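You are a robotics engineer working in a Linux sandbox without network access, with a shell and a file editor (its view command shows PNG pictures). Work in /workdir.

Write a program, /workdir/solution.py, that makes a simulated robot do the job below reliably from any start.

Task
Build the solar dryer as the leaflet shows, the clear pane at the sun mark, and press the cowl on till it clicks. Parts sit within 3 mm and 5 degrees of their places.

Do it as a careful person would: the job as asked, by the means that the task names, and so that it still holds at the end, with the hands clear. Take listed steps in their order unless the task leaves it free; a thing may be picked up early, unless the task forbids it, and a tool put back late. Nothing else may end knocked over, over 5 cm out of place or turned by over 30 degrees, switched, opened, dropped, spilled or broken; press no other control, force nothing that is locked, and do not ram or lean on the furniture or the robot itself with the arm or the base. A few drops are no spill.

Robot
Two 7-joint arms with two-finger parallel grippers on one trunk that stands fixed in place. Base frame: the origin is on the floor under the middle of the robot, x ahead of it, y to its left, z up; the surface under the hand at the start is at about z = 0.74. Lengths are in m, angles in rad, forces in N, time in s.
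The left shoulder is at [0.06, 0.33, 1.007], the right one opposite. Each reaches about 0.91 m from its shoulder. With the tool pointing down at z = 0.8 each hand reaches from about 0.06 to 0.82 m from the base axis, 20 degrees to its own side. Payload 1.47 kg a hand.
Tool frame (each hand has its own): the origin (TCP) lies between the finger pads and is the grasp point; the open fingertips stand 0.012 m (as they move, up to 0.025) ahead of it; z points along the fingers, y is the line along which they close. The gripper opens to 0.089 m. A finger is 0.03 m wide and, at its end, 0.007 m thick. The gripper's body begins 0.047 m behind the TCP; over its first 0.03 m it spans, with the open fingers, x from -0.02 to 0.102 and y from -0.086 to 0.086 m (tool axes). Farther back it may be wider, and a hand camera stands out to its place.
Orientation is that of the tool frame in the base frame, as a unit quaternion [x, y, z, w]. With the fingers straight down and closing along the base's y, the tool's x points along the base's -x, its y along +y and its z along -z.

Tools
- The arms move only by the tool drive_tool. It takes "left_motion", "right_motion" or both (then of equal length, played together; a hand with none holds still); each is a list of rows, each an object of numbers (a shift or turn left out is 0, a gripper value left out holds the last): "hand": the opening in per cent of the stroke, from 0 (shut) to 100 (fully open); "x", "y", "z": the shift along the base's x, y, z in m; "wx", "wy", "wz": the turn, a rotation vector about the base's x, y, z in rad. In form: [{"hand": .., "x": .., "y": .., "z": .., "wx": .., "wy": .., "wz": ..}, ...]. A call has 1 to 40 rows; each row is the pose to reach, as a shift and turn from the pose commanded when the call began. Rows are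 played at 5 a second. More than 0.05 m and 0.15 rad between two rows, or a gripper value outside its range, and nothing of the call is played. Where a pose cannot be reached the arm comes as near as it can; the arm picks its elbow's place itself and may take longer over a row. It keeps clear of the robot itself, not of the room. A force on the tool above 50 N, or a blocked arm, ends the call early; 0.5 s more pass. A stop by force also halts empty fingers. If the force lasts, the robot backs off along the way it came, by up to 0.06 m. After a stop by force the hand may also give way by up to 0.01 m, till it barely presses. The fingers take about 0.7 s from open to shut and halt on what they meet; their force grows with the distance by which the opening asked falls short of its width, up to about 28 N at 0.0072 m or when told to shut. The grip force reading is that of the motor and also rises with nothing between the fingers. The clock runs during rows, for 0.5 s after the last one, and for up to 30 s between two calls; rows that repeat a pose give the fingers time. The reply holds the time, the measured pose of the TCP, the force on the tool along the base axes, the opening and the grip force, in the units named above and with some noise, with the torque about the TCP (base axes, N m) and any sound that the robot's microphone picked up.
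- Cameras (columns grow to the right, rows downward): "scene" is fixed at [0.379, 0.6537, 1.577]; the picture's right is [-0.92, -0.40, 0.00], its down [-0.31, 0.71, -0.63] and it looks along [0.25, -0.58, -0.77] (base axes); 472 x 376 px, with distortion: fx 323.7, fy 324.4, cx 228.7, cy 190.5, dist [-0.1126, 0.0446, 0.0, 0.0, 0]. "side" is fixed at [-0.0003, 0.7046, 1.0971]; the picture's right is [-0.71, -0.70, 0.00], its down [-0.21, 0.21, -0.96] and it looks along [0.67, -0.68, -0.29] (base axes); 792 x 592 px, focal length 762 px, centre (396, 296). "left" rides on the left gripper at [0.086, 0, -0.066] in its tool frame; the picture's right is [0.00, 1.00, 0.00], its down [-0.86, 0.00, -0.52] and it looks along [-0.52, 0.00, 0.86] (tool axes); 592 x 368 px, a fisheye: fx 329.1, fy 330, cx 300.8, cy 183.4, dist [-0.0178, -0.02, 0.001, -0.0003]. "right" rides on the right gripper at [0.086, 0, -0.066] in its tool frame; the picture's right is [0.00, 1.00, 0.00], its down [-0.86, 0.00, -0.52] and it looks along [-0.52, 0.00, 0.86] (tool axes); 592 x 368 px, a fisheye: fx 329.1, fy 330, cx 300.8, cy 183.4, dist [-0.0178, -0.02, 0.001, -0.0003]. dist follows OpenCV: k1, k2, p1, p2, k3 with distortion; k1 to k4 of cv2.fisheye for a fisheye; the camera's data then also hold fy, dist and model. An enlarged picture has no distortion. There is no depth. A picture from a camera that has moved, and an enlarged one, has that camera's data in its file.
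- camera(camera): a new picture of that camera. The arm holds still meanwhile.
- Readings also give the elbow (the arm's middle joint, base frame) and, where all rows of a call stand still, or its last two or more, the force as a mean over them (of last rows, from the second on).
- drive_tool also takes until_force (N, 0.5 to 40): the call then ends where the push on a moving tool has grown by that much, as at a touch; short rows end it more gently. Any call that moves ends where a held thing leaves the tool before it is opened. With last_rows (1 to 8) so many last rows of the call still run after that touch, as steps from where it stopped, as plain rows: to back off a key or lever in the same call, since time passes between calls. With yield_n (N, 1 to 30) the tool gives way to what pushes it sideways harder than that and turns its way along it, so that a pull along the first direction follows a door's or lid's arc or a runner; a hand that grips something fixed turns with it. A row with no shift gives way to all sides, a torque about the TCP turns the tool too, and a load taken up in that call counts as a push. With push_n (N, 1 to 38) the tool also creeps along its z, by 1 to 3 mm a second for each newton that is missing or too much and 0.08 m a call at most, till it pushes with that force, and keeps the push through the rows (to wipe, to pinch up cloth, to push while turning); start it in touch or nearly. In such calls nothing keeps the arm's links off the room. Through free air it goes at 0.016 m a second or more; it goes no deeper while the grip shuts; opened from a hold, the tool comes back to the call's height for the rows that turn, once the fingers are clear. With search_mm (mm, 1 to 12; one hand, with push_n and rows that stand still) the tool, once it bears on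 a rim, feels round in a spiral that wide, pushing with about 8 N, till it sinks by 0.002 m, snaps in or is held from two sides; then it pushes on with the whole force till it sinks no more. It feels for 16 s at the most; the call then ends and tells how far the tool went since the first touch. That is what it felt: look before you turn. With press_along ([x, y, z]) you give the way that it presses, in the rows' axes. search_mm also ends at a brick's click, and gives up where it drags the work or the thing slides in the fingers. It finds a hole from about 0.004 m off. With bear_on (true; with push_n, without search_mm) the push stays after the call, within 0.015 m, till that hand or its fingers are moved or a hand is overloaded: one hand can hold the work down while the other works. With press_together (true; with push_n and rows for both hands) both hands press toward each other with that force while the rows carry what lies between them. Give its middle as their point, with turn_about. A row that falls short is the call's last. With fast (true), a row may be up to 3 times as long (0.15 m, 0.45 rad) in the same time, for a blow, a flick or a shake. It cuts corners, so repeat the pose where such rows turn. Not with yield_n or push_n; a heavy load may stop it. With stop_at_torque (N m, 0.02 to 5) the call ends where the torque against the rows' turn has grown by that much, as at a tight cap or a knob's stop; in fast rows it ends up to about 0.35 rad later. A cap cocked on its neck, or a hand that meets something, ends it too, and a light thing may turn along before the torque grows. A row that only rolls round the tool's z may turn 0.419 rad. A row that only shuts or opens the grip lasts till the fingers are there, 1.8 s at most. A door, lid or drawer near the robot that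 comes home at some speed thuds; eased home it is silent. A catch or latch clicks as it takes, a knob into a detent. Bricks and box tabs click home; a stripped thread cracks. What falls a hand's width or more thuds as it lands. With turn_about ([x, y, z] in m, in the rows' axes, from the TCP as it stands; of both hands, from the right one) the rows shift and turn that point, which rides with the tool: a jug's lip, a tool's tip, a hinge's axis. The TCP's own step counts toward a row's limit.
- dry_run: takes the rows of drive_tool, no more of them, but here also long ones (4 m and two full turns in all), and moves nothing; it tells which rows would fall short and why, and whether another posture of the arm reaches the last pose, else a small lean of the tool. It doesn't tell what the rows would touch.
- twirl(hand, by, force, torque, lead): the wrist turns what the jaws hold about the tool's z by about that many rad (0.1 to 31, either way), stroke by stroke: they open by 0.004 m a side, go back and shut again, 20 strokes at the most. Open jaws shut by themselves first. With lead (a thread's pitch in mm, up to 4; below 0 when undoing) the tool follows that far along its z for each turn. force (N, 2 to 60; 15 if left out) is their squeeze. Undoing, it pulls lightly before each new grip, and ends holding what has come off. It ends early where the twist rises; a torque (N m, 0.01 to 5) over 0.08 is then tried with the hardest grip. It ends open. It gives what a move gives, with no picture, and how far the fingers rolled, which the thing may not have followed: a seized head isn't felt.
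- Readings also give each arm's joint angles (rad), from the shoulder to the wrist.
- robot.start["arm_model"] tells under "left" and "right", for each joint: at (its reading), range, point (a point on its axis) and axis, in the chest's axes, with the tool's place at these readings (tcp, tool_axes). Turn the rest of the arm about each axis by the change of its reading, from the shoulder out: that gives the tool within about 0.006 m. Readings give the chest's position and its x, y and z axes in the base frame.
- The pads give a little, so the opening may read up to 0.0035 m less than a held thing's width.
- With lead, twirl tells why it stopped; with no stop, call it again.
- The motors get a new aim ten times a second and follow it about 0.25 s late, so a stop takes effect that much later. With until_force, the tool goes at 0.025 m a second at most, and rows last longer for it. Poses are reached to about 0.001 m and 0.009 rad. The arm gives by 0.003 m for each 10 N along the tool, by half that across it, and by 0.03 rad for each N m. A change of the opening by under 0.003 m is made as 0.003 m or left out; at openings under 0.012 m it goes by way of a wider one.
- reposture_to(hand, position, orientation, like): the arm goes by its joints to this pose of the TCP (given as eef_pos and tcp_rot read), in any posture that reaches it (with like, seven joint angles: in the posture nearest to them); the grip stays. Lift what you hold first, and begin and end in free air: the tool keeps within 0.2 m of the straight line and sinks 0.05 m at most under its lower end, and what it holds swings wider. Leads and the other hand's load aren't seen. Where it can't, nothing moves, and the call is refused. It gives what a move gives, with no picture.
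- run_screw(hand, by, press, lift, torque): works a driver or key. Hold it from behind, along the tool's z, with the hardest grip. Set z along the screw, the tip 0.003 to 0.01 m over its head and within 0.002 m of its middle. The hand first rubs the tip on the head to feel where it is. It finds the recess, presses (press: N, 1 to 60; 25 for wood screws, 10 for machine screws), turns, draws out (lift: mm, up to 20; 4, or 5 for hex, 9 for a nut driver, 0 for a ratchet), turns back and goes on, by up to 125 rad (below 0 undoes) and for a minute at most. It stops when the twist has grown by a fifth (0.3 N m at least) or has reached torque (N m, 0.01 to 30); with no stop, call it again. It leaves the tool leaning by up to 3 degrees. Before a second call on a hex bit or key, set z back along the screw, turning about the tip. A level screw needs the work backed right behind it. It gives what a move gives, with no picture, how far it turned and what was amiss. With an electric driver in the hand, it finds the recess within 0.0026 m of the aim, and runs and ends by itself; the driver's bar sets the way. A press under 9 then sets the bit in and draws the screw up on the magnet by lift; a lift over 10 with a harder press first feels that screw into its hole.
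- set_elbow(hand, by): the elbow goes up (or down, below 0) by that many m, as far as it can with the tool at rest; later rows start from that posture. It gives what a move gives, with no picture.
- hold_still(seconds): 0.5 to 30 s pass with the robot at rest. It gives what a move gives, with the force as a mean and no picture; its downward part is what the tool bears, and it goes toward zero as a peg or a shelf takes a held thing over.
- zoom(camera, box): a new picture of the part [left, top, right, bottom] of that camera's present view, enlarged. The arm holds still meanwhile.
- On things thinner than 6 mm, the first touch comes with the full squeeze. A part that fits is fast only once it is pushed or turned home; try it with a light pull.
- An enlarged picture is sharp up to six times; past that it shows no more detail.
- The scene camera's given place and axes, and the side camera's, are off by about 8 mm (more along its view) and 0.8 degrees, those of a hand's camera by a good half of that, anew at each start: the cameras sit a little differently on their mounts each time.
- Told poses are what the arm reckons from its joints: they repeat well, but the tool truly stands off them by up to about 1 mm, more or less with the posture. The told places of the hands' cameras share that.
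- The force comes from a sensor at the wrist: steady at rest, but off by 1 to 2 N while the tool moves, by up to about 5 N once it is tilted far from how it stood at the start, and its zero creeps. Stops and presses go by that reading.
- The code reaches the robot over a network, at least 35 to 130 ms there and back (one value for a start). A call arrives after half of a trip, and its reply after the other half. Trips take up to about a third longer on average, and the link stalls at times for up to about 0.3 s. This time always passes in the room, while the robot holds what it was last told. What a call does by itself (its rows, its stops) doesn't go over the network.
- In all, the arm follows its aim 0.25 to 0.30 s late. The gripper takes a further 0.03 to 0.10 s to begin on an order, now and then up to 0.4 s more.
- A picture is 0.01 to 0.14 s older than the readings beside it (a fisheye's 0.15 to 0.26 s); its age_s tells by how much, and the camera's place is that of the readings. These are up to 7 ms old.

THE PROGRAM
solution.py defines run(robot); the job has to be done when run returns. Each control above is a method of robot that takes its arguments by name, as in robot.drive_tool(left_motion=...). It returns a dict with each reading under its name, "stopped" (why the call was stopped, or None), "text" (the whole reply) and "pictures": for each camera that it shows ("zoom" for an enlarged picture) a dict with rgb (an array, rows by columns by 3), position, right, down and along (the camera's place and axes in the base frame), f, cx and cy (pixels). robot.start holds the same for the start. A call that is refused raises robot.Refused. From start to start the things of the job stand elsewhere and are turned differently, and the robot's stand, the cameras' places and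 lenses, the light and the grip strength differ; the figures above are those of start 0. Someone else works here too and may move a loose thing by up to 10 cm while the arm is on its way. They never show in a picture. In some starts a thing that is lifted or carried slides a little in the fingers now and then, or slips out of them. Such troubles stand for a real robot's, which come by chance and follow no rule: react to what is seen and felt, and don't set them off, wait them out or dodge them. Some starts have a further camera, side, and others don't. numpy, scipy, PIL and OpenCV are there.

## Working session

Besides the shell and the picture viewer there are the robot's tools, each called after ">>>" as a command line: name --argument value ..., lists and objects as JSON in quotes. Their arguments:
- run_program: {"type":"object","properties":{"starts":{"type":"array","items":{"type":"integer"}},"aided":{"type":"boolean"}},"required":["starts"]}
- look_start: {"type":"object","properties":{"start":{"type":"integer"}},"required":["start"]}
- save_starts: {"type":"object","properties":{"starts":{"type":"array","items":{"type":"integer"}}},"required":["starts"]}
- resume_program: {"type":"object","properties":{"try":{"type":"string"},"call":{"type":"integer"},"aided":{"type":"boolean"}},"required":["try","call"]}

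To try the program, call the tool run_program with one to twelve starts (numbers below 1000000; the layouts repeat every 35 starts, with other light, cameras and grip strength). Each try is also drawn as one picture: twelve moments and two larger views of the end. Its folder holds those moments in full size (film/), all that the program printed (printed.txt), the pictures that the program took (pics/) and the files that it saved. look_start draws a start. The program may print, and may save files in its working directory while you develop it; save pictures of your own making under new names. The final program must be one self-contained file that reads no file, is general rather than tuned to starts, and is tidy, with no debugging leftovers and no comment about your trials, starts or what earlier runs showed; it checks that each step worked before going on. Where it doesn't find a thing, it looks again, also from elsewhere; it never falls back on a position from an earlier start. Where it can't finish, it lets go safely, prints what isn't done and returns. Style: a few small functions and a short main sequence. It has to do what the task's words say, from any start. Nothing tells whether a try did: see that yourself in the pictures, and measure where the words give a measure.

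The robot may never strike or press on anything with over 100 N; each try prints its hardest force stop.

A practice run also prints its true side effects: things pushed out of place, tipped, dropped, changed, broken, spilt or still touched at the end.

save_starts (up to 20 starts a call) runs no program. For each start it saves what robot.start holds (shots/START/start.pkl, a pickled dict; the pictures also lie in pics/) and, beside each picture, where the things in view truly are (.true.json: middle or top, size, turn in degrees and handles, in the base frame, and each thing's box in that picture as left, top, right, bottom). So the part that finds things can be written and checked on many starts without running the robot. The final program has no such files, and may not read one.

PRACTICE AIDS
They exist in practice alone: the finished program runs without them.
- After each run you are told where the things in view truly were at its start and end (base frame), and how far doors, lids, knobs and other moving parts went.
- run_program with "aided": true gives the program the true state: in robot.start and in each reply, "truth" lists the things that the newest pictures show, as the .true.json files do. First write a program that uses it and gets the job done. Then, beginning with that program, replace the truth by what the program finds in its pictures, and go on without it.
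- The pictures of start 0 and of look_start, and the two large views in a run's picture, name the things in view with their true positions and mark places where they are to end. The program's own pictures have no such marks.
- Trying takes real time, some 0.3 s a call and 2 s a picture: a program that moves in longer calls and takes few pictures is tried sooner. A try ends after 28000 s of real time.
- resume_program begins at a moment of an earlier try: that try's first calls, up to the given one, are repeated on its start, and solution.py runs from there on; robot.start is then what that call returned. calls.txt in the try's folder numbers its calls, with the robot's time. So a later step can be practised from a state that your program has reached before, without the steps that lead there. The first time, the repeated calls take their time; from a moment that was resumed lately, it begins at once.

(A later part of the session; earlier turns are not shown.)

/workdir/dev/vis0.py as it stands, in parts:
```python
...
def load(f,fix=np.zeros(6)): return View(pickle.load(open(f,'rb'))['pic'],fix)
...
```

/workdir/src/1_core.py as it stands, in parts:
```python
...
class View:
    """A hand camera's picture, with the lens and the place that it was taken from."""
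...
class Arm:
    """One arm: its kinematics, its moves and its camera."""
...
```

>>> run_program --starts '[0,1,8,10,11,14]' --aided true

```text
start 0: the program ran to its end; ended at 61 s after 40 calls; force stops 0; side effects: none; picture: runs/009_start0/film.png
truly, at the start (base frame, m): dryer base middle [0.681, -0.062, 0.753], turned -177.0 degrees; heat stone middle [0.455, 0.397, 0.751], turned -112.0 degrees; grooved post middle [0.543, 0.394, 0.829], turned -88.0 degrees; grooved post middle [0.598, 0.396, 0.829], turned 92.0 degrees; grooved post middle [0.653, 0.398, 0.829], turned 2.0 degrees; grooved post middle [0.708, 0.4, 0.829], turned -88.0 degrees; runner wall middle [0.655, 0.247, 0.813], turned -177.0 degrees; runner wall middle [0.664, 0.076, 0.813], turned 3.0 degrees; black panel middle [0.659, 0.184, 0.814], turned 3.0 degrees; clear pane middle [0.661, 0.136, 0.814], turned 3.0 degrees; drying sieve middle [0.469, 0.186, 0.749], turned 23.0 degrees; drying sieve middle [0.466, -0.124, 0.749], turned 10.0 degrees; dryer roof middle [0.658, -0.311, 0.753], turned -91.0 degrees; chimney pipe middle [0.853, -0.438, 0.775], turned 78.0 degrees; stem thermometer middle [0.757, -0.523, 0.761], turned -146.0 degrees; chimney cowl middle [0.59, -0.512, 0.76], turned 6.0 degrees
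truly, at the end (base frame, m): dryer base middle [0.681, -0.062, 0.753], turned -177.0 degrees; heat stone middle [0.455, 0.397, 0.751], turned -112.0 degrees; grooved post middle [0.543, 0.394, 0.829], turned -88.0 degrees; grooved post middle [0.598, 0.396, 0.829], turned 92.0 degrees; grooved post middle [0.653, 0.398, 0.829], turned 2.0 degrees; grooved post middle [0.708, 0.4, 0.829], turned -88.0 degrees; runner wall middle [0.655, 0.247, 0.813], turned -177.0 degrees; runner wall middle [0.664, 0.076, 0.813], turned 3.0 degrees; black panel middle [0.659, 0.184, 0.814], turned 3.0 degrees; clear pane middle [0.661, 0.136, 0.814], turned 3.0 degrees; drying sieve middle [0.469, 0.186, 0.749], turned 23.0 degrees; drying sieve middle [0.466, -0.124, 0.749], turned 10.0 degrees; dryer roof middle [0.658, -0.311, 0.753], turned -91.0 degrees; chimney pipe middle [0.853, -0.438, 0.775], turned 78.0 degrees; stem thermometer middle [0.757, -0.523, 0.761], turned -146.0 degrees; chimney cowl middle [0.59, -0.512, 0.76], turned 6.0 degrees

start 1: the program ran to its end; ended at 59 s after 40 calls; force stops 0; side effects: none; picture: runs/009_start1/film.png
truly, at the start (base frame, m): dryer base middle [0.549, -0.058, 0.753], turned -91.0 degrees; heat stone middle [0.666, 0.394, 0.751], turned -37.0 degrees; grooved post middle [0.392, 0.348, 0.829], turned -91.0 degrees; grooved post middle [0.447, 0.347, 0.829], turned 89.0 degrees; grooved post middle [0.502, 0.346, 0.829], turned -1.0 degrees; grooved post middle [0.557, 0.345, 0.829], turned -91.0 degrees; runner wall middle [0.627, 0.276, 0.813], turned 175.0 degrees; runner wall middle [0.613, 0.105, 0.813], turned -5.0 degrees; black panel middle [0.622, 0.213, 0.814], turned -5.0 degrees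; clear pane middle [0.618, 0.165, 0.814], turned -5.0 degrees; drying sieve middle [0.422, 0.21, 0.749], turned -156.0 degrees; drying sieve middle [0.359, -0.271, 0.749], turned 62.0 degrees; dryer roof middle [0.576, -0.313, 0.753], turned -91.0 degrees; chimney pipe middle [0.374, -0.502, 0.775], turned 73.0 degrees; stem thermometer middle [0.576, -0.478, 0.761], turned -90.0 degrees; chimney cowl middle [0.75, -0.384, 0.76], turned 124.0 degrees
truly, at the end (base frame, m): dryer base middle [0.549, -0.058, 0.753], turned -91.0 degrees; heat stone middle [0.666, 0.394, 0.751], turned -37.0 degrees; grooved post middle [0.392, 0.348, 0.829], turned -91.0 degrees; grooved post middle [0.447, 0.347, 0.829], turned 89.0 degrees; grooved post middle [0.502, 0.346, 0.829], turned -1.0 degrees; grooved post middle [0.557, 0.345, 0.829], turned -91.0 degrees; runner wall middle [0.627, 0.276, 0.813], turned 175.0 degrees; runner wall middle [0.613, 0.105, 0.813], turned -5.0 degrees; black panel middle [0.622, 0.213, 0.814], turned -5.0 degrees; clear pane middle [0.618, 0.165, 0.814], turned -5.0 degrees; drying sieve middle [0.422, 0.21, 0.749], turned -156.0 degrees; drying sieve middle [0.359, -0.271, 0.749], turned 62.0 degrees; dryer roof middle [0.576, -0.313, 0.753], turned -91.0 degrees; chimney pipe middle [0.374, -0.502, 0.775], turned 73.0 degrees; stem thermometer middle [0.576, -0.478, 0.761], turned -90.0 degrees; chimney cowl middle [0.75, -0.384, 0.76], turned 124.0 degrees

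start 8: the program ran to its end; ended at 59 s after 40 calls; force stops 0; side effects: none; picture: runs/009_start8/film.png
truly, at the start (base frame, m): dryer base middle [0.647, -0.099, 0.753], turned -90.0 degrees; heat stone middle [0.485, -0.063, 0.751], turned -51.0 degrees; grooved post middle [0.66, 0.351, 0.829], turned -107.0 degrees; grooved post middle [0.713, 0.335, 0.829], turned 73.0 degrees; grooved post middle [0.765, 0.319, 0.829], turned -17.0 degrees; grooved post middle [0.818, 0.303, 0.829], turned -107.0 degrees; runner wall middle [0.711, 0.229, 0.813], turned 175.0 degrees; runner wall middle [0.697, 0.058, 0.813], turned -5.0 degrees; black panel middle [0.705, 0.166, 0.814], turned -5.0 degrees; clear pane middle [0.702, 0.118, 0.814], turned -5.0 degrees; drying sieve middle [0.528, 0.136, 0.749], turned 3.0 degrees; drying sieve middle [0.503, -0.343, 0.749], turned -92.0 degrees; dryer roof middle [0.715, -0.361, 0.753], turned -79.0 degrees; chimney pipe middle [0.837, -0.53, 0.775], turned 45.0 degrees; stem thermometer middle [0.519, -0.22, 0.761], turned 12.0 degrees; chimney cowl middle [0.591, -0.615, 0.76], turned 28.0 degrees
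truly, at the end (base frame, m): dryer base middle [0.647, -0.099, 0.753], turned -90.0 degrees; heat stone middle [0.485, -0.063, 0.751], turned -51.0 degrees; grooved post middle [0.66, 0.351, 0.829], turned -107.0 degrees; grooved post middle [0.713, 0.335, 0.829], turned 73.0 degrees; grooved post middle [0.765, 0.319, 0.829], turned -17.0 degrees; grooved post middle [0.818, 0.303, 0.829], turned -107.0 degrees; runner wall middle [0.711, 0.229, 0.813], turned 175.0 degrees; runner wall middle [0.697, 0.058, 0.813], turned -5.0 degrees; black panel middle [0.705, 0.166, 0.814], turned -5.0 degrees; clear pane middle [0.702, 0.118, 0.814], turned -5.0 degrees; drying sieve middle [0.528, 0.136, 0.749], turned 3.0 degrees; drying sieve middle [0.503, -0.343, 0.749], turned -92.0 degrees; dryer roof middle [0.715, -0.361, 0.753], turned -79.0 degrees; chimney pipe middle [0.837, -0.53, 0.775], turned 45.0 degrees; stem thermometer middle [0.519, -0.22, 0.761], turned 12.0 degrees; chimney cowl middle [0.591, -0.615, 0.76], turned 28.0 degrees

start 10: the program ran to its end; ended at 61 s after 40 calls; force stops 0; side effects: none; picture: runs/009_start10/film.png
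truly, at the start (base frame, m): dryer base middle [0.422, -0.055, 0.753], turned 84.0 degrees; heat stone middle [0.426, 0.466, 0.751], turned 26.0 degrees; grooved post middle [0.483, 0.366, 0.829], turned -85.0 degrees; grooved post middle [0.538, 0.371, 0.829], turned 95.0 degrees; grooved post middle [0.593, 0.375, 0.829], turned 5.0 degrees; grooved post middle [0.648, 0.379, 0.829], turned -85.0 degrees; runner wall middle [0.534, 0.284, 0.813], turned -175.0 degrees; runner wall middle [0.548, 0.114, 0.813], turned 5.0 degrees; black panel middle [0.539, 0.221, 0.814], turned 5.0 degrees; clear pane middle [0.543, 0.174, 0.814], turned 5.0 degrees; drying sieve middle [0.362, 0.183, 0.749], turned -81.0 degrees; drying sieve middle [0.357, -0.293, 0.749], turned -96.0 degrees; dryer roof middle [0.557, -0.314, 0.753], turned -88.0 degrees; chimney pipe middle [0.564, -0.511, 0.775], turned 3.0 degrees; stem thermometer middle [0.46, -0.516, 0.761], turned -26.0 degrees; chimney cowl middle [0.719, -0.415, 0.76], turned -115.0 degrees
truly, at the end (base frame, m): dryer base middle [0.422, -0.055, 0.753], turned 84.0 degrees; heat stone middle [0.426, 0.466, 0.751], turned 26.0 degrees; grooved post middle [0.483, 0.366, 0.829], turned -85.0 degrees; grooved post middle [0.538, 0.371, 0.829], turned 95.0 degrees; grooved post middle [0.593, 0.375, 0.829], turned 5.0 degrees; grooved post middle [0.648, 0.379, 0.829], turned -85.0 degrees; runner wall middle [0.534, 0.284, 0.813], turned -175.0 degrees; runner wall middle [0.548, 0.114, 0.813], turned 5.0 degrees; black panel middle [0.539, 0.221, 0.814], turned 5.0 degrees; clear pane middle [0.543, 0.174, 0.814], turned 5.0 degrees; drying sieve middle [0.362, 0.183, 0.749], turned -81.0 degrees; drying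 sieve middle [0.357, -0.293, 0.749], turned -96.0 degrees; dryer roof middle [0.557, -0.314, 0.753], turned -88.0 degrees; chimney pipe middle [0.564, -0.511, 0.775], turned 3.0 degrees; stem thermometer middle [0.46, -0.516, 0.761], turned -26.0 degrees; chimney cowl middle [0.719, -0.415, 0.76], turned -115.0 degrees

start 11: the program ran to its end; ended at 58 s after 40 calls; force stops 0; side effects: none; picture: runs/009_start11/film.png
truly, at the start (base frame, m): dryer base middle [0.629, -0.104, 0.753], turned -97.0 degrees; heat stone middle [0.431, 0.411, 0.751], turned 122.0 degrees; grooved post middle [0.514, 0.314, 0.829], turned -89.0 degrees; grooved post middle [0.569, 0.314, 0.829], turned 91.0 degrees; grooved post middle [0.624, 0.315, 0.829], turned 1.0 degrees; grooved post middle [0.679, 0.315, 0.829], turned -89.0 degrees; runner wall middle [0.621, 0.233, 0.813], turned 173.0 degrees; runner wall middle [0.599, 0.063, 0.813], turned -7.0 degrees; black panel middle [0.613, 0.17, 0.814], turned -7.0 degrees; clear pane middle [0.607, 0.122, 0.814], turned -7.0 degrees; drying sieve middle [0.424, 0.002, 0.749], turned 166.0 degrees; drying sieve middle [0.415, -0.179, 0.749], turned -72.0 degrees; dryer roof middle [0.638, -0.386, 0.753], turned -92.0 degrees; chimney pipe middle [0.745, -0.567, 0.775], turned 166.0 degrees; stem thermometer middle [0.536, -0.423, 0.765], turned 111.0 degrees; chimney cowl middle [0.459, -0.556, 0.76], turned -25.0 degrees
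truly, at the end (base frame, m): dryer base middle [0.629, -0.104, 0.753], turned -97.0 degrees; heat stone middle [0.431, 0.411, 0.751], turned 122.0 degrees; grooved post middle [0.514, 0.314, 0.829], turned -89.0 degrees; grooved post middle [0.569, 0.314, 0.829], turned 91.0 degrees; grooved post middle [0.624, 0.315, 0.829], turned 1.0 degrees; grooved post middle [0.679, 0.315, 0.829], turned -89.0 degrees; runner wall middle [0.621, 0.233, 0.813], turned 173.0 degrees; runner wall middle [0.599, 0.063, 0.813], turned -7.0 degrees; black panel middle [0.613, 0.17, 0.814], turned -7.0 degrees; clear pane middle [0.607, 0.122, 0.814], turned -7.0 degrees; drying sieve middle [0.424, 0.002, 0.749], turned 166.0 degrees; drying sieve middle [0.415, -0.179, 0.749], turned -72.0 degrees; dryer roof middle [0.638, -0.386, 0.753], turned -92.0 degrees; chimney pipe middle [0.745, -0.567, 0.775], turned 166.0 degrees; stem thermometer middle [0.536, -0.423, 0.765], turned 111.0 degrees; chimney cowl middle [0.459, -0.556, 0.76], turned -25.0 degrees

start 14: the program ran to its end; ended at 60 s after 40 calls; force stops 0; side effects: none; picture: runs/009_start14/film.png
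truly, at the start (base frame, m): dryer base middle [0.657, -0.01, 0.753], turned -85.0 degrees; heat stone middle [0.481, 0.464, 0.751], turned 156.0 degrees; grooved post middle [0.589, 0.428, 0.829], turned -100.0 degrees; grooved post middle [0.643, 0.418, 0.829], turned 80.0 degrees; grooved post middle [0.697, 0.408, 0.829], turned -10.0 degrees; grooved post middle [0.751, 0.399, 0.829], turned -100.0 degrees; runner wall middle [0.62, 0.323, 0.813], turned -167.0 degrees; runner wall middle [0.659, 0.157, 0.813], turned 13.0 degrees; black panel middle [0.634, 0.262, 0.814], turned 13.0 degrees; clear pane middle [0.645, 0.215, 0.814], turned 13.0 degrees; drying sieve middle [0.471, 0.212, 0.749], turned -98.0 degrees; drying sieve middle [0.46, -0.236, 0.749], turned -94.0 degrees; dryer roof middle [0.66, -0.255, 0.753], turned -90.0 degrees; chimney pipe middle [0.765, -0.412, 0.775], turned -135.0 degrees; stem thermometer middle [0.918, -0.245, 0.761], turned -160.0 degrees; chimney cowl middle [0.55, -0.457, 0.76], turned 79.0 degrees
truly, at the end (base frame, m): dryer base middle [0.657, -0.01, 0.753], turned -85.0 degrees; heat stone middle [0.481, 0.464, 0.751], turned 156.0 degrees; grooved post middle [0.589, 0.428, 0.829], turned -100.0 degrees; grooved post middle [0.643, 0.418, 0.829], turned 80.0 degrees; grooved post middle [0.697, 0.408, 0.829], turned -10.0 degrees; grooved post middle [0.751, 0.399, 0.829], turned -100.0 degrees; runner wall middle [0.62, 0.323, 0.813], turned -167.0 degrees; runner wall middle [0.659, 0.157, 0.813], turned 13.0 degrees; black panel middle [0.634, 0.262, 0.814], turned 13.0 degrees; clear pane middle [0.645, 0.215, 0.814], turned 13.0 degrees; drying sieve middle [0.471, 0.212, 0.749], turned -98.0 degrees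; drying sieve middle [0.46, -0.236, 0.749], turned -94.0 degrees; dryer roof middle [0.66, -0.255, 0.753], turned -90.0 degrees; chimney pipe middle [0.765, -0.412, 0.775], turned -135.0 degrees; stem thermometer middle [0.918, -0.245, 0.761], turned -160.0 degrees; chimney cowl middle [0.55, -0.457, 0.76], turned 79.0 degrees
```

```bash
cd /workdir; ls runs
```

```text
002_start0
003_start0
004_start0
005_start4
006_start17
007_start4
008_start5
009_start0
009_start1
009_start10
009_start11
009_start14
009_start8
```

```bash
cd /workdir/dev; cat > off.py <<'EOF'
import pickle,glob,sys,types
src=''.join(open(f).read()+'\n' for f in sorted(glob.glob('/workdir/src/[1-9]_*.py')))
exec(compile(src,'sol','exec'),globals())
np.set_printoptions(precision=2,suppress=True,linewidth=200)
class FakeRobot:
    def __init__(s,start): s.start=start
def loadrun(f):
    d=pickle.load(open(f,'rb')); r=FakeRobot(d['start'])
    d['arms']={h:Arm(r,h) for h in('left','right')}
    d['S']=[View(p,d['arms'][h]) for h,p in d['survey']]
    d['C']=[View(p,d['arms'][h]) for h,p in d['cal']]
    return d
RUNS=sorted(glob.glob('/workdir/runs/*/data.pkl'))
def tile(ims,cols,out='/workdir/dev/m.png'):
    ims=[np.clip(i,0,255).astype(np.uint8) for i in ims]; ims=[np.dstack([i]*3) if i.ndim==2 else i[...,::-1] for i in ims]
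    H=max(i.shape[0] for i in ims);W=max(i.shape[1] for i in ims)
    ims=[np.pad(i,((0,H-i.shape[0]),(0,W-i.shape[1]),(0,0))) for i in ims]
    while len(ims)%cols: ims.append(ims[0]*0)
    cv2.imwrite(out,np.vstack([np.hstack(ims[i:i+cols]) for i in range(0,len(ims),cols)]))
EOF
python3 -c "
from off import *
ims=[]
for f in [RUNS[4],RUNS[5]]:
    d=loadrun(f); print(f); ims+=[v.image for v in d['S']]
tile(ims,3)
"
```

```text
/workdir/runs/009_start11/data.pkl
/workdir/runs/009_start14/data.pkl
```

View /workdir/dev/m.png

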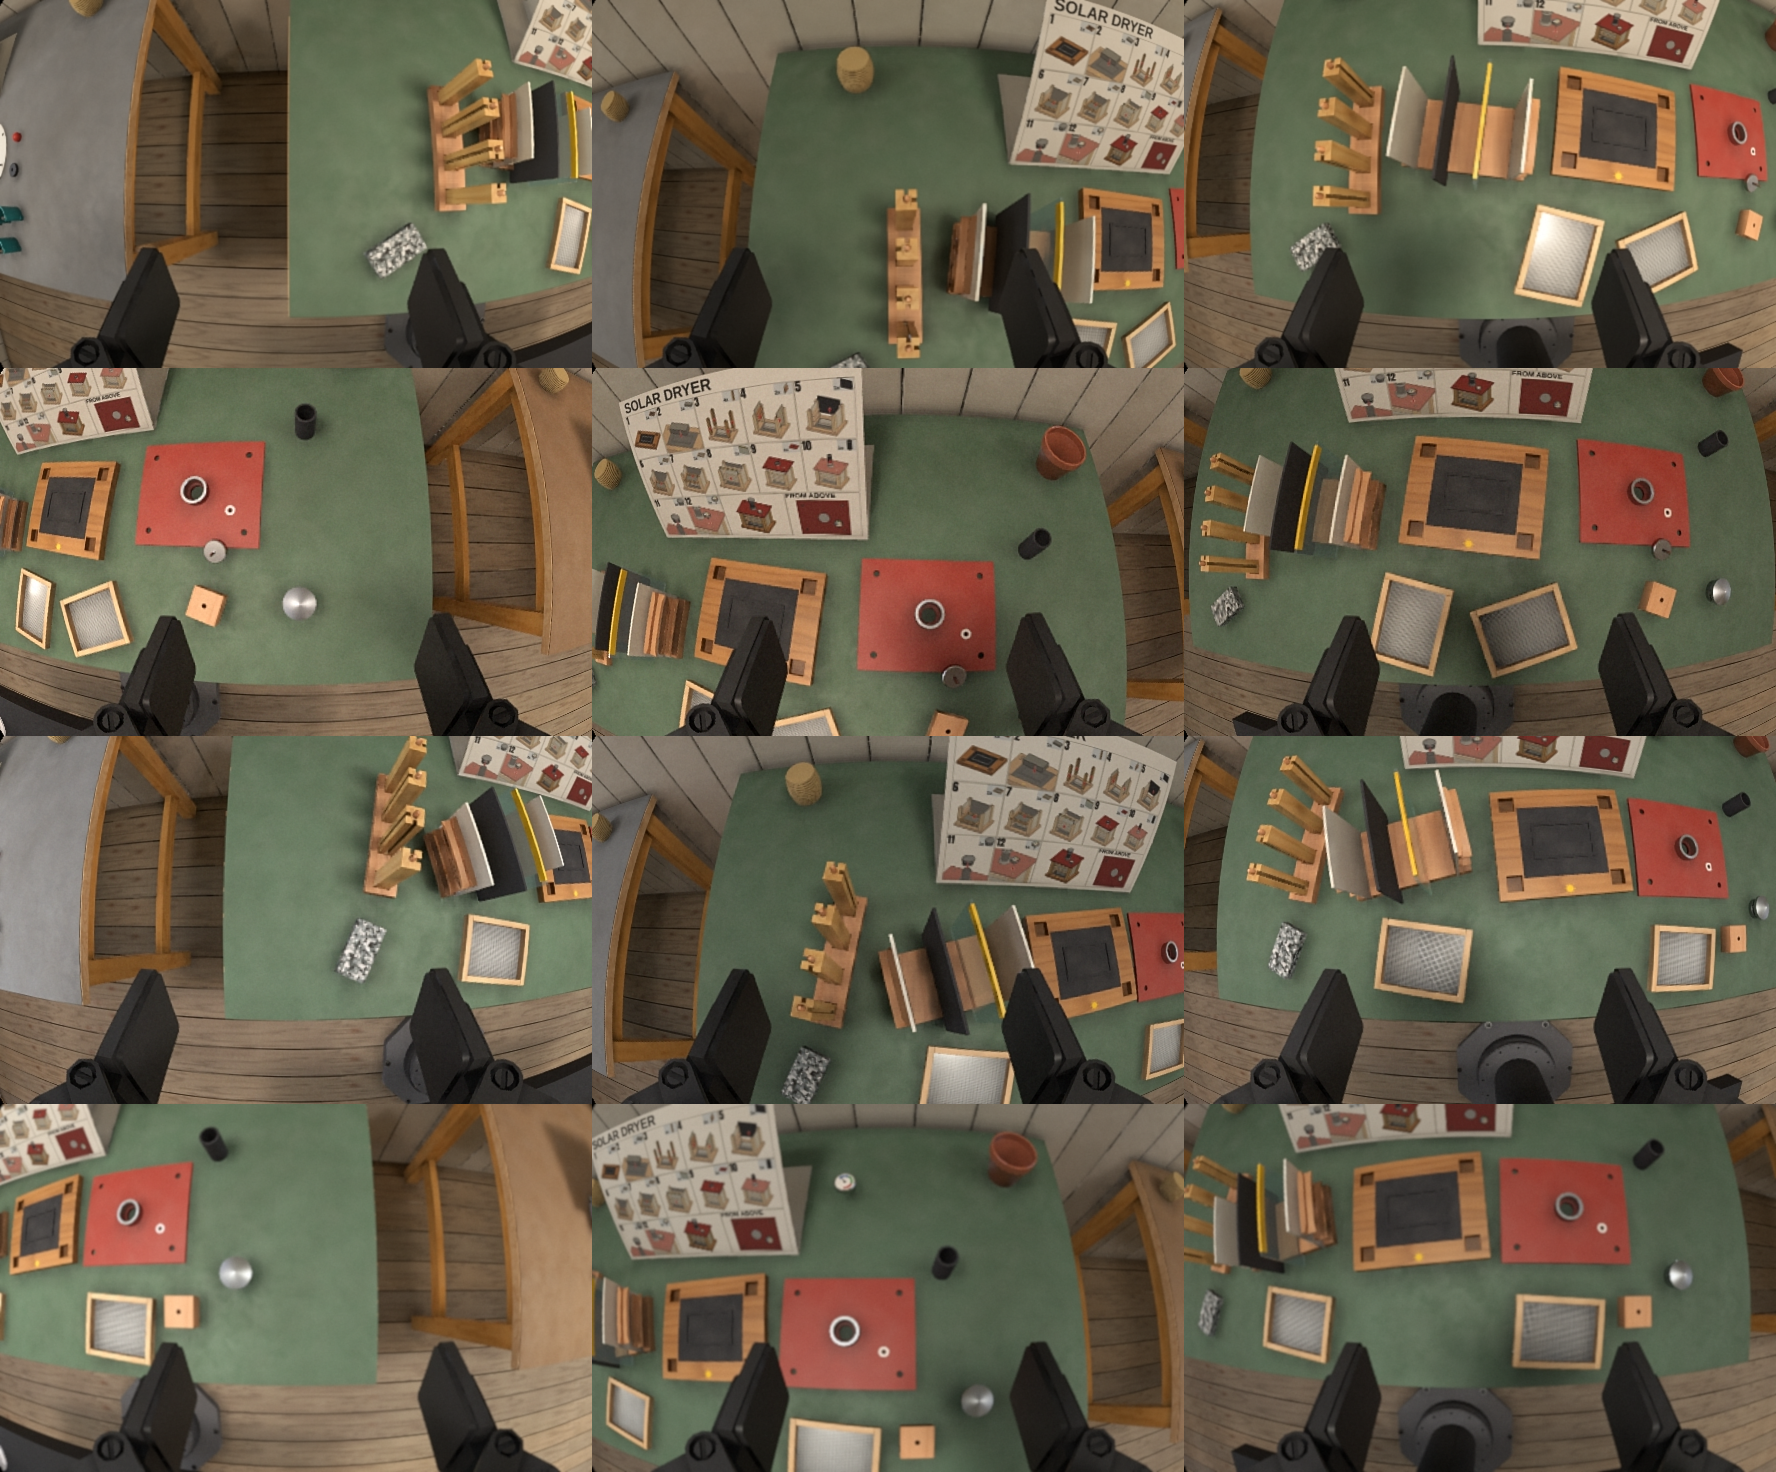

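```bash
cd /workdir && ls -la . src dev runs && cat src/1_core.py
```

```text
.:
total 48
drwxr-xr-x  8 agent agent  4096 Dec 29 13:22 .
drwxr-xr-x 22 root  root   4096 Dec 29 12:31 ..
drwxr-xr-x  2 agent agent  4096 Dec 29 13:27 dev
drwxr-xr-x  2 agent agent  4096 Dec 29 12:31 pics
drwxr-xr-x 15 agent agent  4096 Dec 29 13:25 runs
drwxr-xr-x 22 agent agent  4096 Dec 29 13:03 shots
-rw-r--r--  1 agent agent 10554 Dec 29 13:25 solution.py
drwxr-xr-x  2 agent agent  4096 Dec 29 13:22 src
drwxr-xr-x  3 agent agent  4096 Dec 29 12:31 start0

dev:
total 20708
drwxr-xr-x 2 agent agent    4096 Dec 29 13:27 .
drwxr-xr-x 8 agent agent    4096 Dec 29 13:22 ..
-rw-r--r-- 1 agent agent   30554 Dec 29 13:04 all.txt
-rw-r--r-- 1 agent agent    1078 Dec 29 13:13 cal0.py
-rw-r--r-- 1 agent agent     928 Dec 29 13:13 cal1.py
-rw-r--r-- 1 agent agent    1269 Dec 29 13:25 exp_collect.py
-rw-r--r-- 1 agent agent     256 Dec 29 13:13 fix_base.npy
-rw-r--r-- 1 agent agent     256 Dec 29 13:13 fix_rbase.npy
-rw-r--r-- 1 agent agent     713 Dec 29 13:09 kin.py
-rw-r--r-- 1 agent agent 2450914 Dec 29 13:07 l0.png
-rw-r--r-- 1 agent agent 2426105 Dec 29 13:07 l1.png
-rw-r--r-- 1 agent agent 1076542 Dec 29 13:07 l2.png
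-rw-r--r-- 1 agent agent    1238 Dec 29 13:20 leaf.py
-rw-r--r-- 1 agent agent    3296 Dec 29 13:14 lib0.py
-rw-r--r-- 1 agent agent 3777239 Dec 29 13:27 m.png
-rw-r--r-- 1 agent agent    1069 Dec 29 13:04 m.py
-rw-r--r-- 1 agent agent 2532291 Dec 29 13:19 m2.png
-rw-r--r-- 1 agent agent    1645 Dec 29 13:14 meas1.py
-rw-r--r-- 1 agent agent     758 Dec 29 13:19 meas2.py
-rw-r--r-- 1 agent agent     770 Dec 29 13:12 mont.py
-rw-r--r-- 1 agent agent    1024 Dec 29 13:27 off.py
-rw-r--r-- 1 agent agent 2456992 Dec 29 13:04 scenes0.png
-rw-r--r-- 1 agent agent 2467896 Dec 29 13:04 scenes1.png
-rw-r--r-- 1 agent agent     777 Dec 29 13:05 tab.py
-rw-r--r-- 1 agent agent 2513333 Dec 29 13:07 v0.png
-rw-r--r-- 1 agent agent 1380906 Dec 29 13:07 v1.png
-rw-r--r-- 1 agent agent    3750 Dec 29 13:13 vis0.py

runs:
total 60
drwxr-xr-x 15 agent agent 4096 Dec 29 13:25 .
drwxr-xr-x  8 agent agent 4096 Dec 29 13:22 ..
drwxr-xr-x  4 agent agent 4096 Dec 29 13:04 002_start0
drwxr-xr-x  4 agent agent 4096 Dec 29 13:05 003_start0
drwxr-xr-x  4 agent agent 4096 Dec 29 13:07 004_start0
drwxr-xr-x  4 agent agent 4096 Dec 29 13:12 005_start4
drwxr-xr-x  4 agent agent 4096 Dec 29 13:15 006_start17
drwxr-xr-x  4 agent agent 4096 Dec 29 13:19 007_start4
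drwxr-xr-x  4 agent agent 4096 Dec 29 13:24 008_start5
drwxr-xr-x  4 agent agent 4096 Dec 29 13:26 009_start0
drwxr-xr-x  4 agent agent 4096 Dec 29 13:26 009_start1
drwxr-xr-x  4 agent agent 4096 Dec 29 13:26 009_start10
drwxr-xr-x  4 agent agent 4096 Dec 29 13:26 009_start11
drwxr-xr-x  4 agent agent 4096 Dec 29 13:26 009_start14
drwxr-xr-x  4 agent agent 4096 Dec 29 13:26 009_start8

src:
total 20
drwxr-xr-x 2 agent agent 4096 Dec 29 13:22 .
drwxr-xr-x 8 agent agent 4096 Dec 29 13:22 ..
-rw-r--r-- 1 agent agent 9285 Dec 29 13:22 1_core.py
"""Builds the solar dryer in the order of its leaflet, guided by the two hand cameras and by touch."""
import itertools

import cv2
import numpy as np
from scipy.optimize import least_squares
from scipy.spatial.transform import Rotation

TABLE = 0.74
MM = 0.001
STROKE = 0.089
UP = np.array([0.0, 0.0, 1.0])


class Trouble(Exception):
    """A step did not work."""


# ---------------------------------------------------------------- poses (4 x 4 matrices)

def pose(p=(0, 0, 0), w=(0, 0, 0)):
    T = np.eye(4)
    T[:3, :3] = cv2.Rodrigues(np.array(w, float))[0]
    T[:3, 3] = p
    return T


def flat(x=0.0, y=0.0, z=0.0, yaw=0.0):
    return pose((x, y, z), (0, 0, np.radians(yaw)))


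def tool(p, heading, tilt):
    """Fingers down, tilted toward the heading (degrees), with the camera on the upper side."""
    return flat(*p, heading) @ pose(w=(0, -np.radians(tilt), 0)) @ np.diag([1.0, -1, -1, 1])


def shifted(T, d):
    return pose(d) @ T


def inv(T):
    return np.linalg.inv(T)


def apply(T, points):
    return np.asarray(points, float) @ T[:3, :3].T + T[:3, 3]


def turn_between(A, B):
    return Rotation.from_matrix(B[:3, :3] @ A[:3, :3].T).as_rotvec()


def between(A, B, part):
    T = pose(w=turn_between(A, B) * part) @ A
    T[:3, 3] = A[:3, 3] + (B[:3, 3] - A[:3, 3]) * part
    return T


def yaw_of(T):
    return np.degrees(np.arctan2(T[1, 0], T[0, 0]))


def lean_of(T):
    return np.degrees(np.arccos(np.clip(T[2, 2], -1, 1)))


def distance(A, B):
    return np.linalg.norm(A[:3, 3] - B[:3, 3])


def wrapped(angle, period=360):
    return (angle + period / 2) % period - period / 2


# ---------------------------------------------------------------- pictures

class View:
    """A hand camera's picture, with the lens and the place that it was taken from."""

    def __init__(self, picture, arm):
        self.lens, self.arm = picture, arm
        self.image = np.asarray(picture["rgb"], np.float32)
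        self.told = pose(picture["position"])
        axes = np.array([picture["right"], picture["down"], picture["along"]]).T
        self.told[:3, :3] = Rotation.from_matrix(axes).as_matrix()

    @property
    def eye(self):
        return self.told @ self.arm.eye_error

    @property
    def tcp(self):
        return self.told @ inv(self.arm.mount)

    def project(self, points, eye=None):
        eye, lens = self.eye if eye is None else eye, self.lens
        c = (points - eye[:3, 3]) @ eye[:3, :3]
        xy = c[..., :2] / np.maximum(c[..., 2:], 1e-3)
        if lens.get("model") == "fisheye":
            r = np.linalg.norm(xy, axis=-1, keepdims=True) + 1e-9
            a = np.minimum(np.arctan(r), 1.3)
            xy = xy / r * a * np.polyval([*lens["dist"][3::-1], 1], a * a)
        return xy * [lens["f"], lens.get("fy", lens["f"])] + [lens["cx"] - 0.5, lens["cy"] - 0.5]

    def inside(self, uv, border=3):
        return ((uv > border) & (uv < np.array(self.image.shape[1::-1]) - 1 - border)).all(-1)

    def sample(self, uv, image=None):
        uv = uv.astype(np.float32)
        return cv2.remap(self.image if image is None else image, uv[..., 0], uv[..., 1], cv2.INTER_LINEAR,
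                         borderMode=cv2.BORDER_REPLICATE)


# ---------------------------------------------------------------- arms

class Arm:
    """One arm: its kinematics, its moves and its camera."""

    def __init__(self, robot, side):
        start = robot.start
        self.robot, self.side, self.reply = robot, side, start
        self.sign = 1 if side == "left" else -1
        model = start["arm_model"][side]
        chest = pose(start["chest position"])
        self.points = apply(chest, model["point"])
        self.axes = np.array(model["axis"]) / np.linalg.norm(model["axis"], axis=1, keepdims=True)
        self.angles, self.limits = np.array(model["at"]), np.array(model["range"])
        self.first = chest @ pose(model["tcp"], Rotation.from_matrix(np.array(model["tool_axes"]).T).as_rotvec())
        self.eye_error = np.eye(4)
        self.lens_view = View(start["pictures"][side], self)
        self.mount = inv(self.first) @ self.lens_view.told
        self.aim = self.tcp

    def reading(self, name):
        return np.array(self.reply[f"{self.side}_{name}"], float)

    @property
    def tcp(self):
        return pose(self.reading("eef_pos"), Rotation.from_quat(self.reading("tcp_rot")).as_rotvec())

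    @property
    def width(self):
        return float(self.reading("width"))

    def heading_to(self, p):
        return np.degrees(np.arctan2(p[1] - self.points[0, 1], p[0] - self.points[0, 0]))

    def forward(self, q):
        """The tool's pose and the Jacobian at these joint angles."""
        T, points, axes = np.eye(4), [], []
        for point, axis, turn in zip(self.points, self.axes, q - self.angles):
            points.append(T[:3, :3] @ point + T[:3, 3])
            axes.append(T[:3, :3] @ axis)
            joint = pose(w=axis * turn)
            joint[:3, 3] = point - joint[:3, :3] @ point
            T = T @ joint
        T = T @ self.first
        return T, np.hstack([np.cross(axes, T[:3, 3] - np.array(points)), axes]).T

    def posture(self, T):
        """Joint angles that reach T with the elbow up and with some play left, or None."""
        wrist = T[:3, 3] - 0.247 * T[:3, 2]
        if not 0.25 < np.linalg.norm(wrist - self.points[0]) < 0.72:
            return None
        heading = self.heading_to(wrist)
        q = np.radians([-self.sign * heading, 10, 0, 95, 0, 65, self.sign * wrapped(yaw_of(T) - heading)])
        free = [0, 1, 3, 4, 5, 6]
        for _ in range(25):
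            now, J = self.forward(q)
            error = np.r_[T[:3, 3] - now[:3, 3], turn_between(now, T)]
            if np.abs(error).max() < 1e-3:
                play = np.minimum(q - self.limits[:, 0], self.limits[:, 1] - q).min()
                return q if play > 0.25 and q[3] > 0.68 and q[5] > 0.25 else None
            step = np.linalg.lstsq(J[:, free], error, rcond=1e-3)[0]
            q[free] += step * min(1, 0.5 / np.abs(step).max())
        return None

    def strain(self, *poses):
        """How awkward the worst of these poses is; infinite if one is out of reach."""
        worst = 0.0
        for T in poses:
            q = self.posture(T)
            if q is None:
                return np.inf
            worst = max(worst, 3 * max(0, 1.15 - q[3]) ** 2 + 3 * max(0, q[3] - 2.5) ** 2
                        + 3 * max(0, 0.65 - q[5]) ** 2 + max(0, abs(q[6]) - 1.8) ** 2)
        return worst

    def move(self, T=None, width=None, step=0.04, force=None, rest=1, **options):
        """Goes straight to T. Returns whether it got there without being stopped."""
        start, T = self.aim, self.aim if T is None else T
        shift, turn = T[:3, 3] - start[:3, 3], turn_between(start, T)
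        count = int(max(1, np.ceil(np.linalg.norm(shift) / step), np.ceil(np.linalg.norm(turn) / 0.13)))
        if count + rest > 40:
            return (self.move(between(start, T, 0.5), width, step, force, 0, **options)
                    and self.move(T, width, step, force, rest, **options))
        rows = [dict(zip(("x", "y", "z", "wx", "wy", "wz"), (np.r_[shift, turn] * min(1, k / count)).tolist()))
                for k in range(1, count + rest + 1)]
        if width is not None:
            rows = [dict(row, hand=float(np.clip(100 * width / STROKE, 0, 100))) for row in rows]
        if force is not None:
            options["until_force"] = force
        self.reply = self.robot.drive_tool(**{f"{self.side}_motion": rows}, **options)
        self.aim = T
        if self.reply["stopped"] and shift.any():
            self.aim = between(start, T, (self.tcp[:3, 3] - start[:3, 3]) @ shift / (shift @ shift))
        astray = distance(self.aim, self.tcp) > 0.008 or np.linalg.norm(turn_between(self.aim, self.tcp)) > 0.05
        if astray:
            self.aim = self.tcp
        return not (self.reply["stopped"] or astray)

    def swing(self, T):
        """Goes to T through free air by the joints, which also brings the elbow back up."""
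        q = self.posture(T)
        if q is not None:
            try:
                self.reply = self.robot.reposture_to(hand=self.side, position=T[:3, 3].tolist(), like=q.tolist(),
                                                     orientation=Rotation.from_matrix(T[:3, :3]).as_quat().tolist())
                self.aim = T if distance(T, self.tcp) < 0.003 else self.tcp
                if self.aim is T:
                    return True
            except self.robot.Refused:
                pass
        return self.move(T)

    def look(self, points=None):
        """A picture of the whole view, or one enlarged on these points."""
        if points is None:
            return View(self.robot.camera(camera=self.side)["pictures"][self.side], self)
        size = np.array(self.lens_view.image.shape[1::-1])
        uv = np.clip(self.lens_view.project(points, self.tcp @ self.mount @ self.eye_error), 0, size)
        middle, half = (uv.max(0) + uv.min(0)) / 2, np.maximum(np.ptp(uv, axis=0) / 2 + 8, 40)
        box = np.r_[np.maximum(middle - half, 0), np.minimum(middle + half, size)].round().astype(int)
        return View(self.robot.zoom(camera=self.side, box=box.tolist())["pictures"]["zoom"], self)
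```

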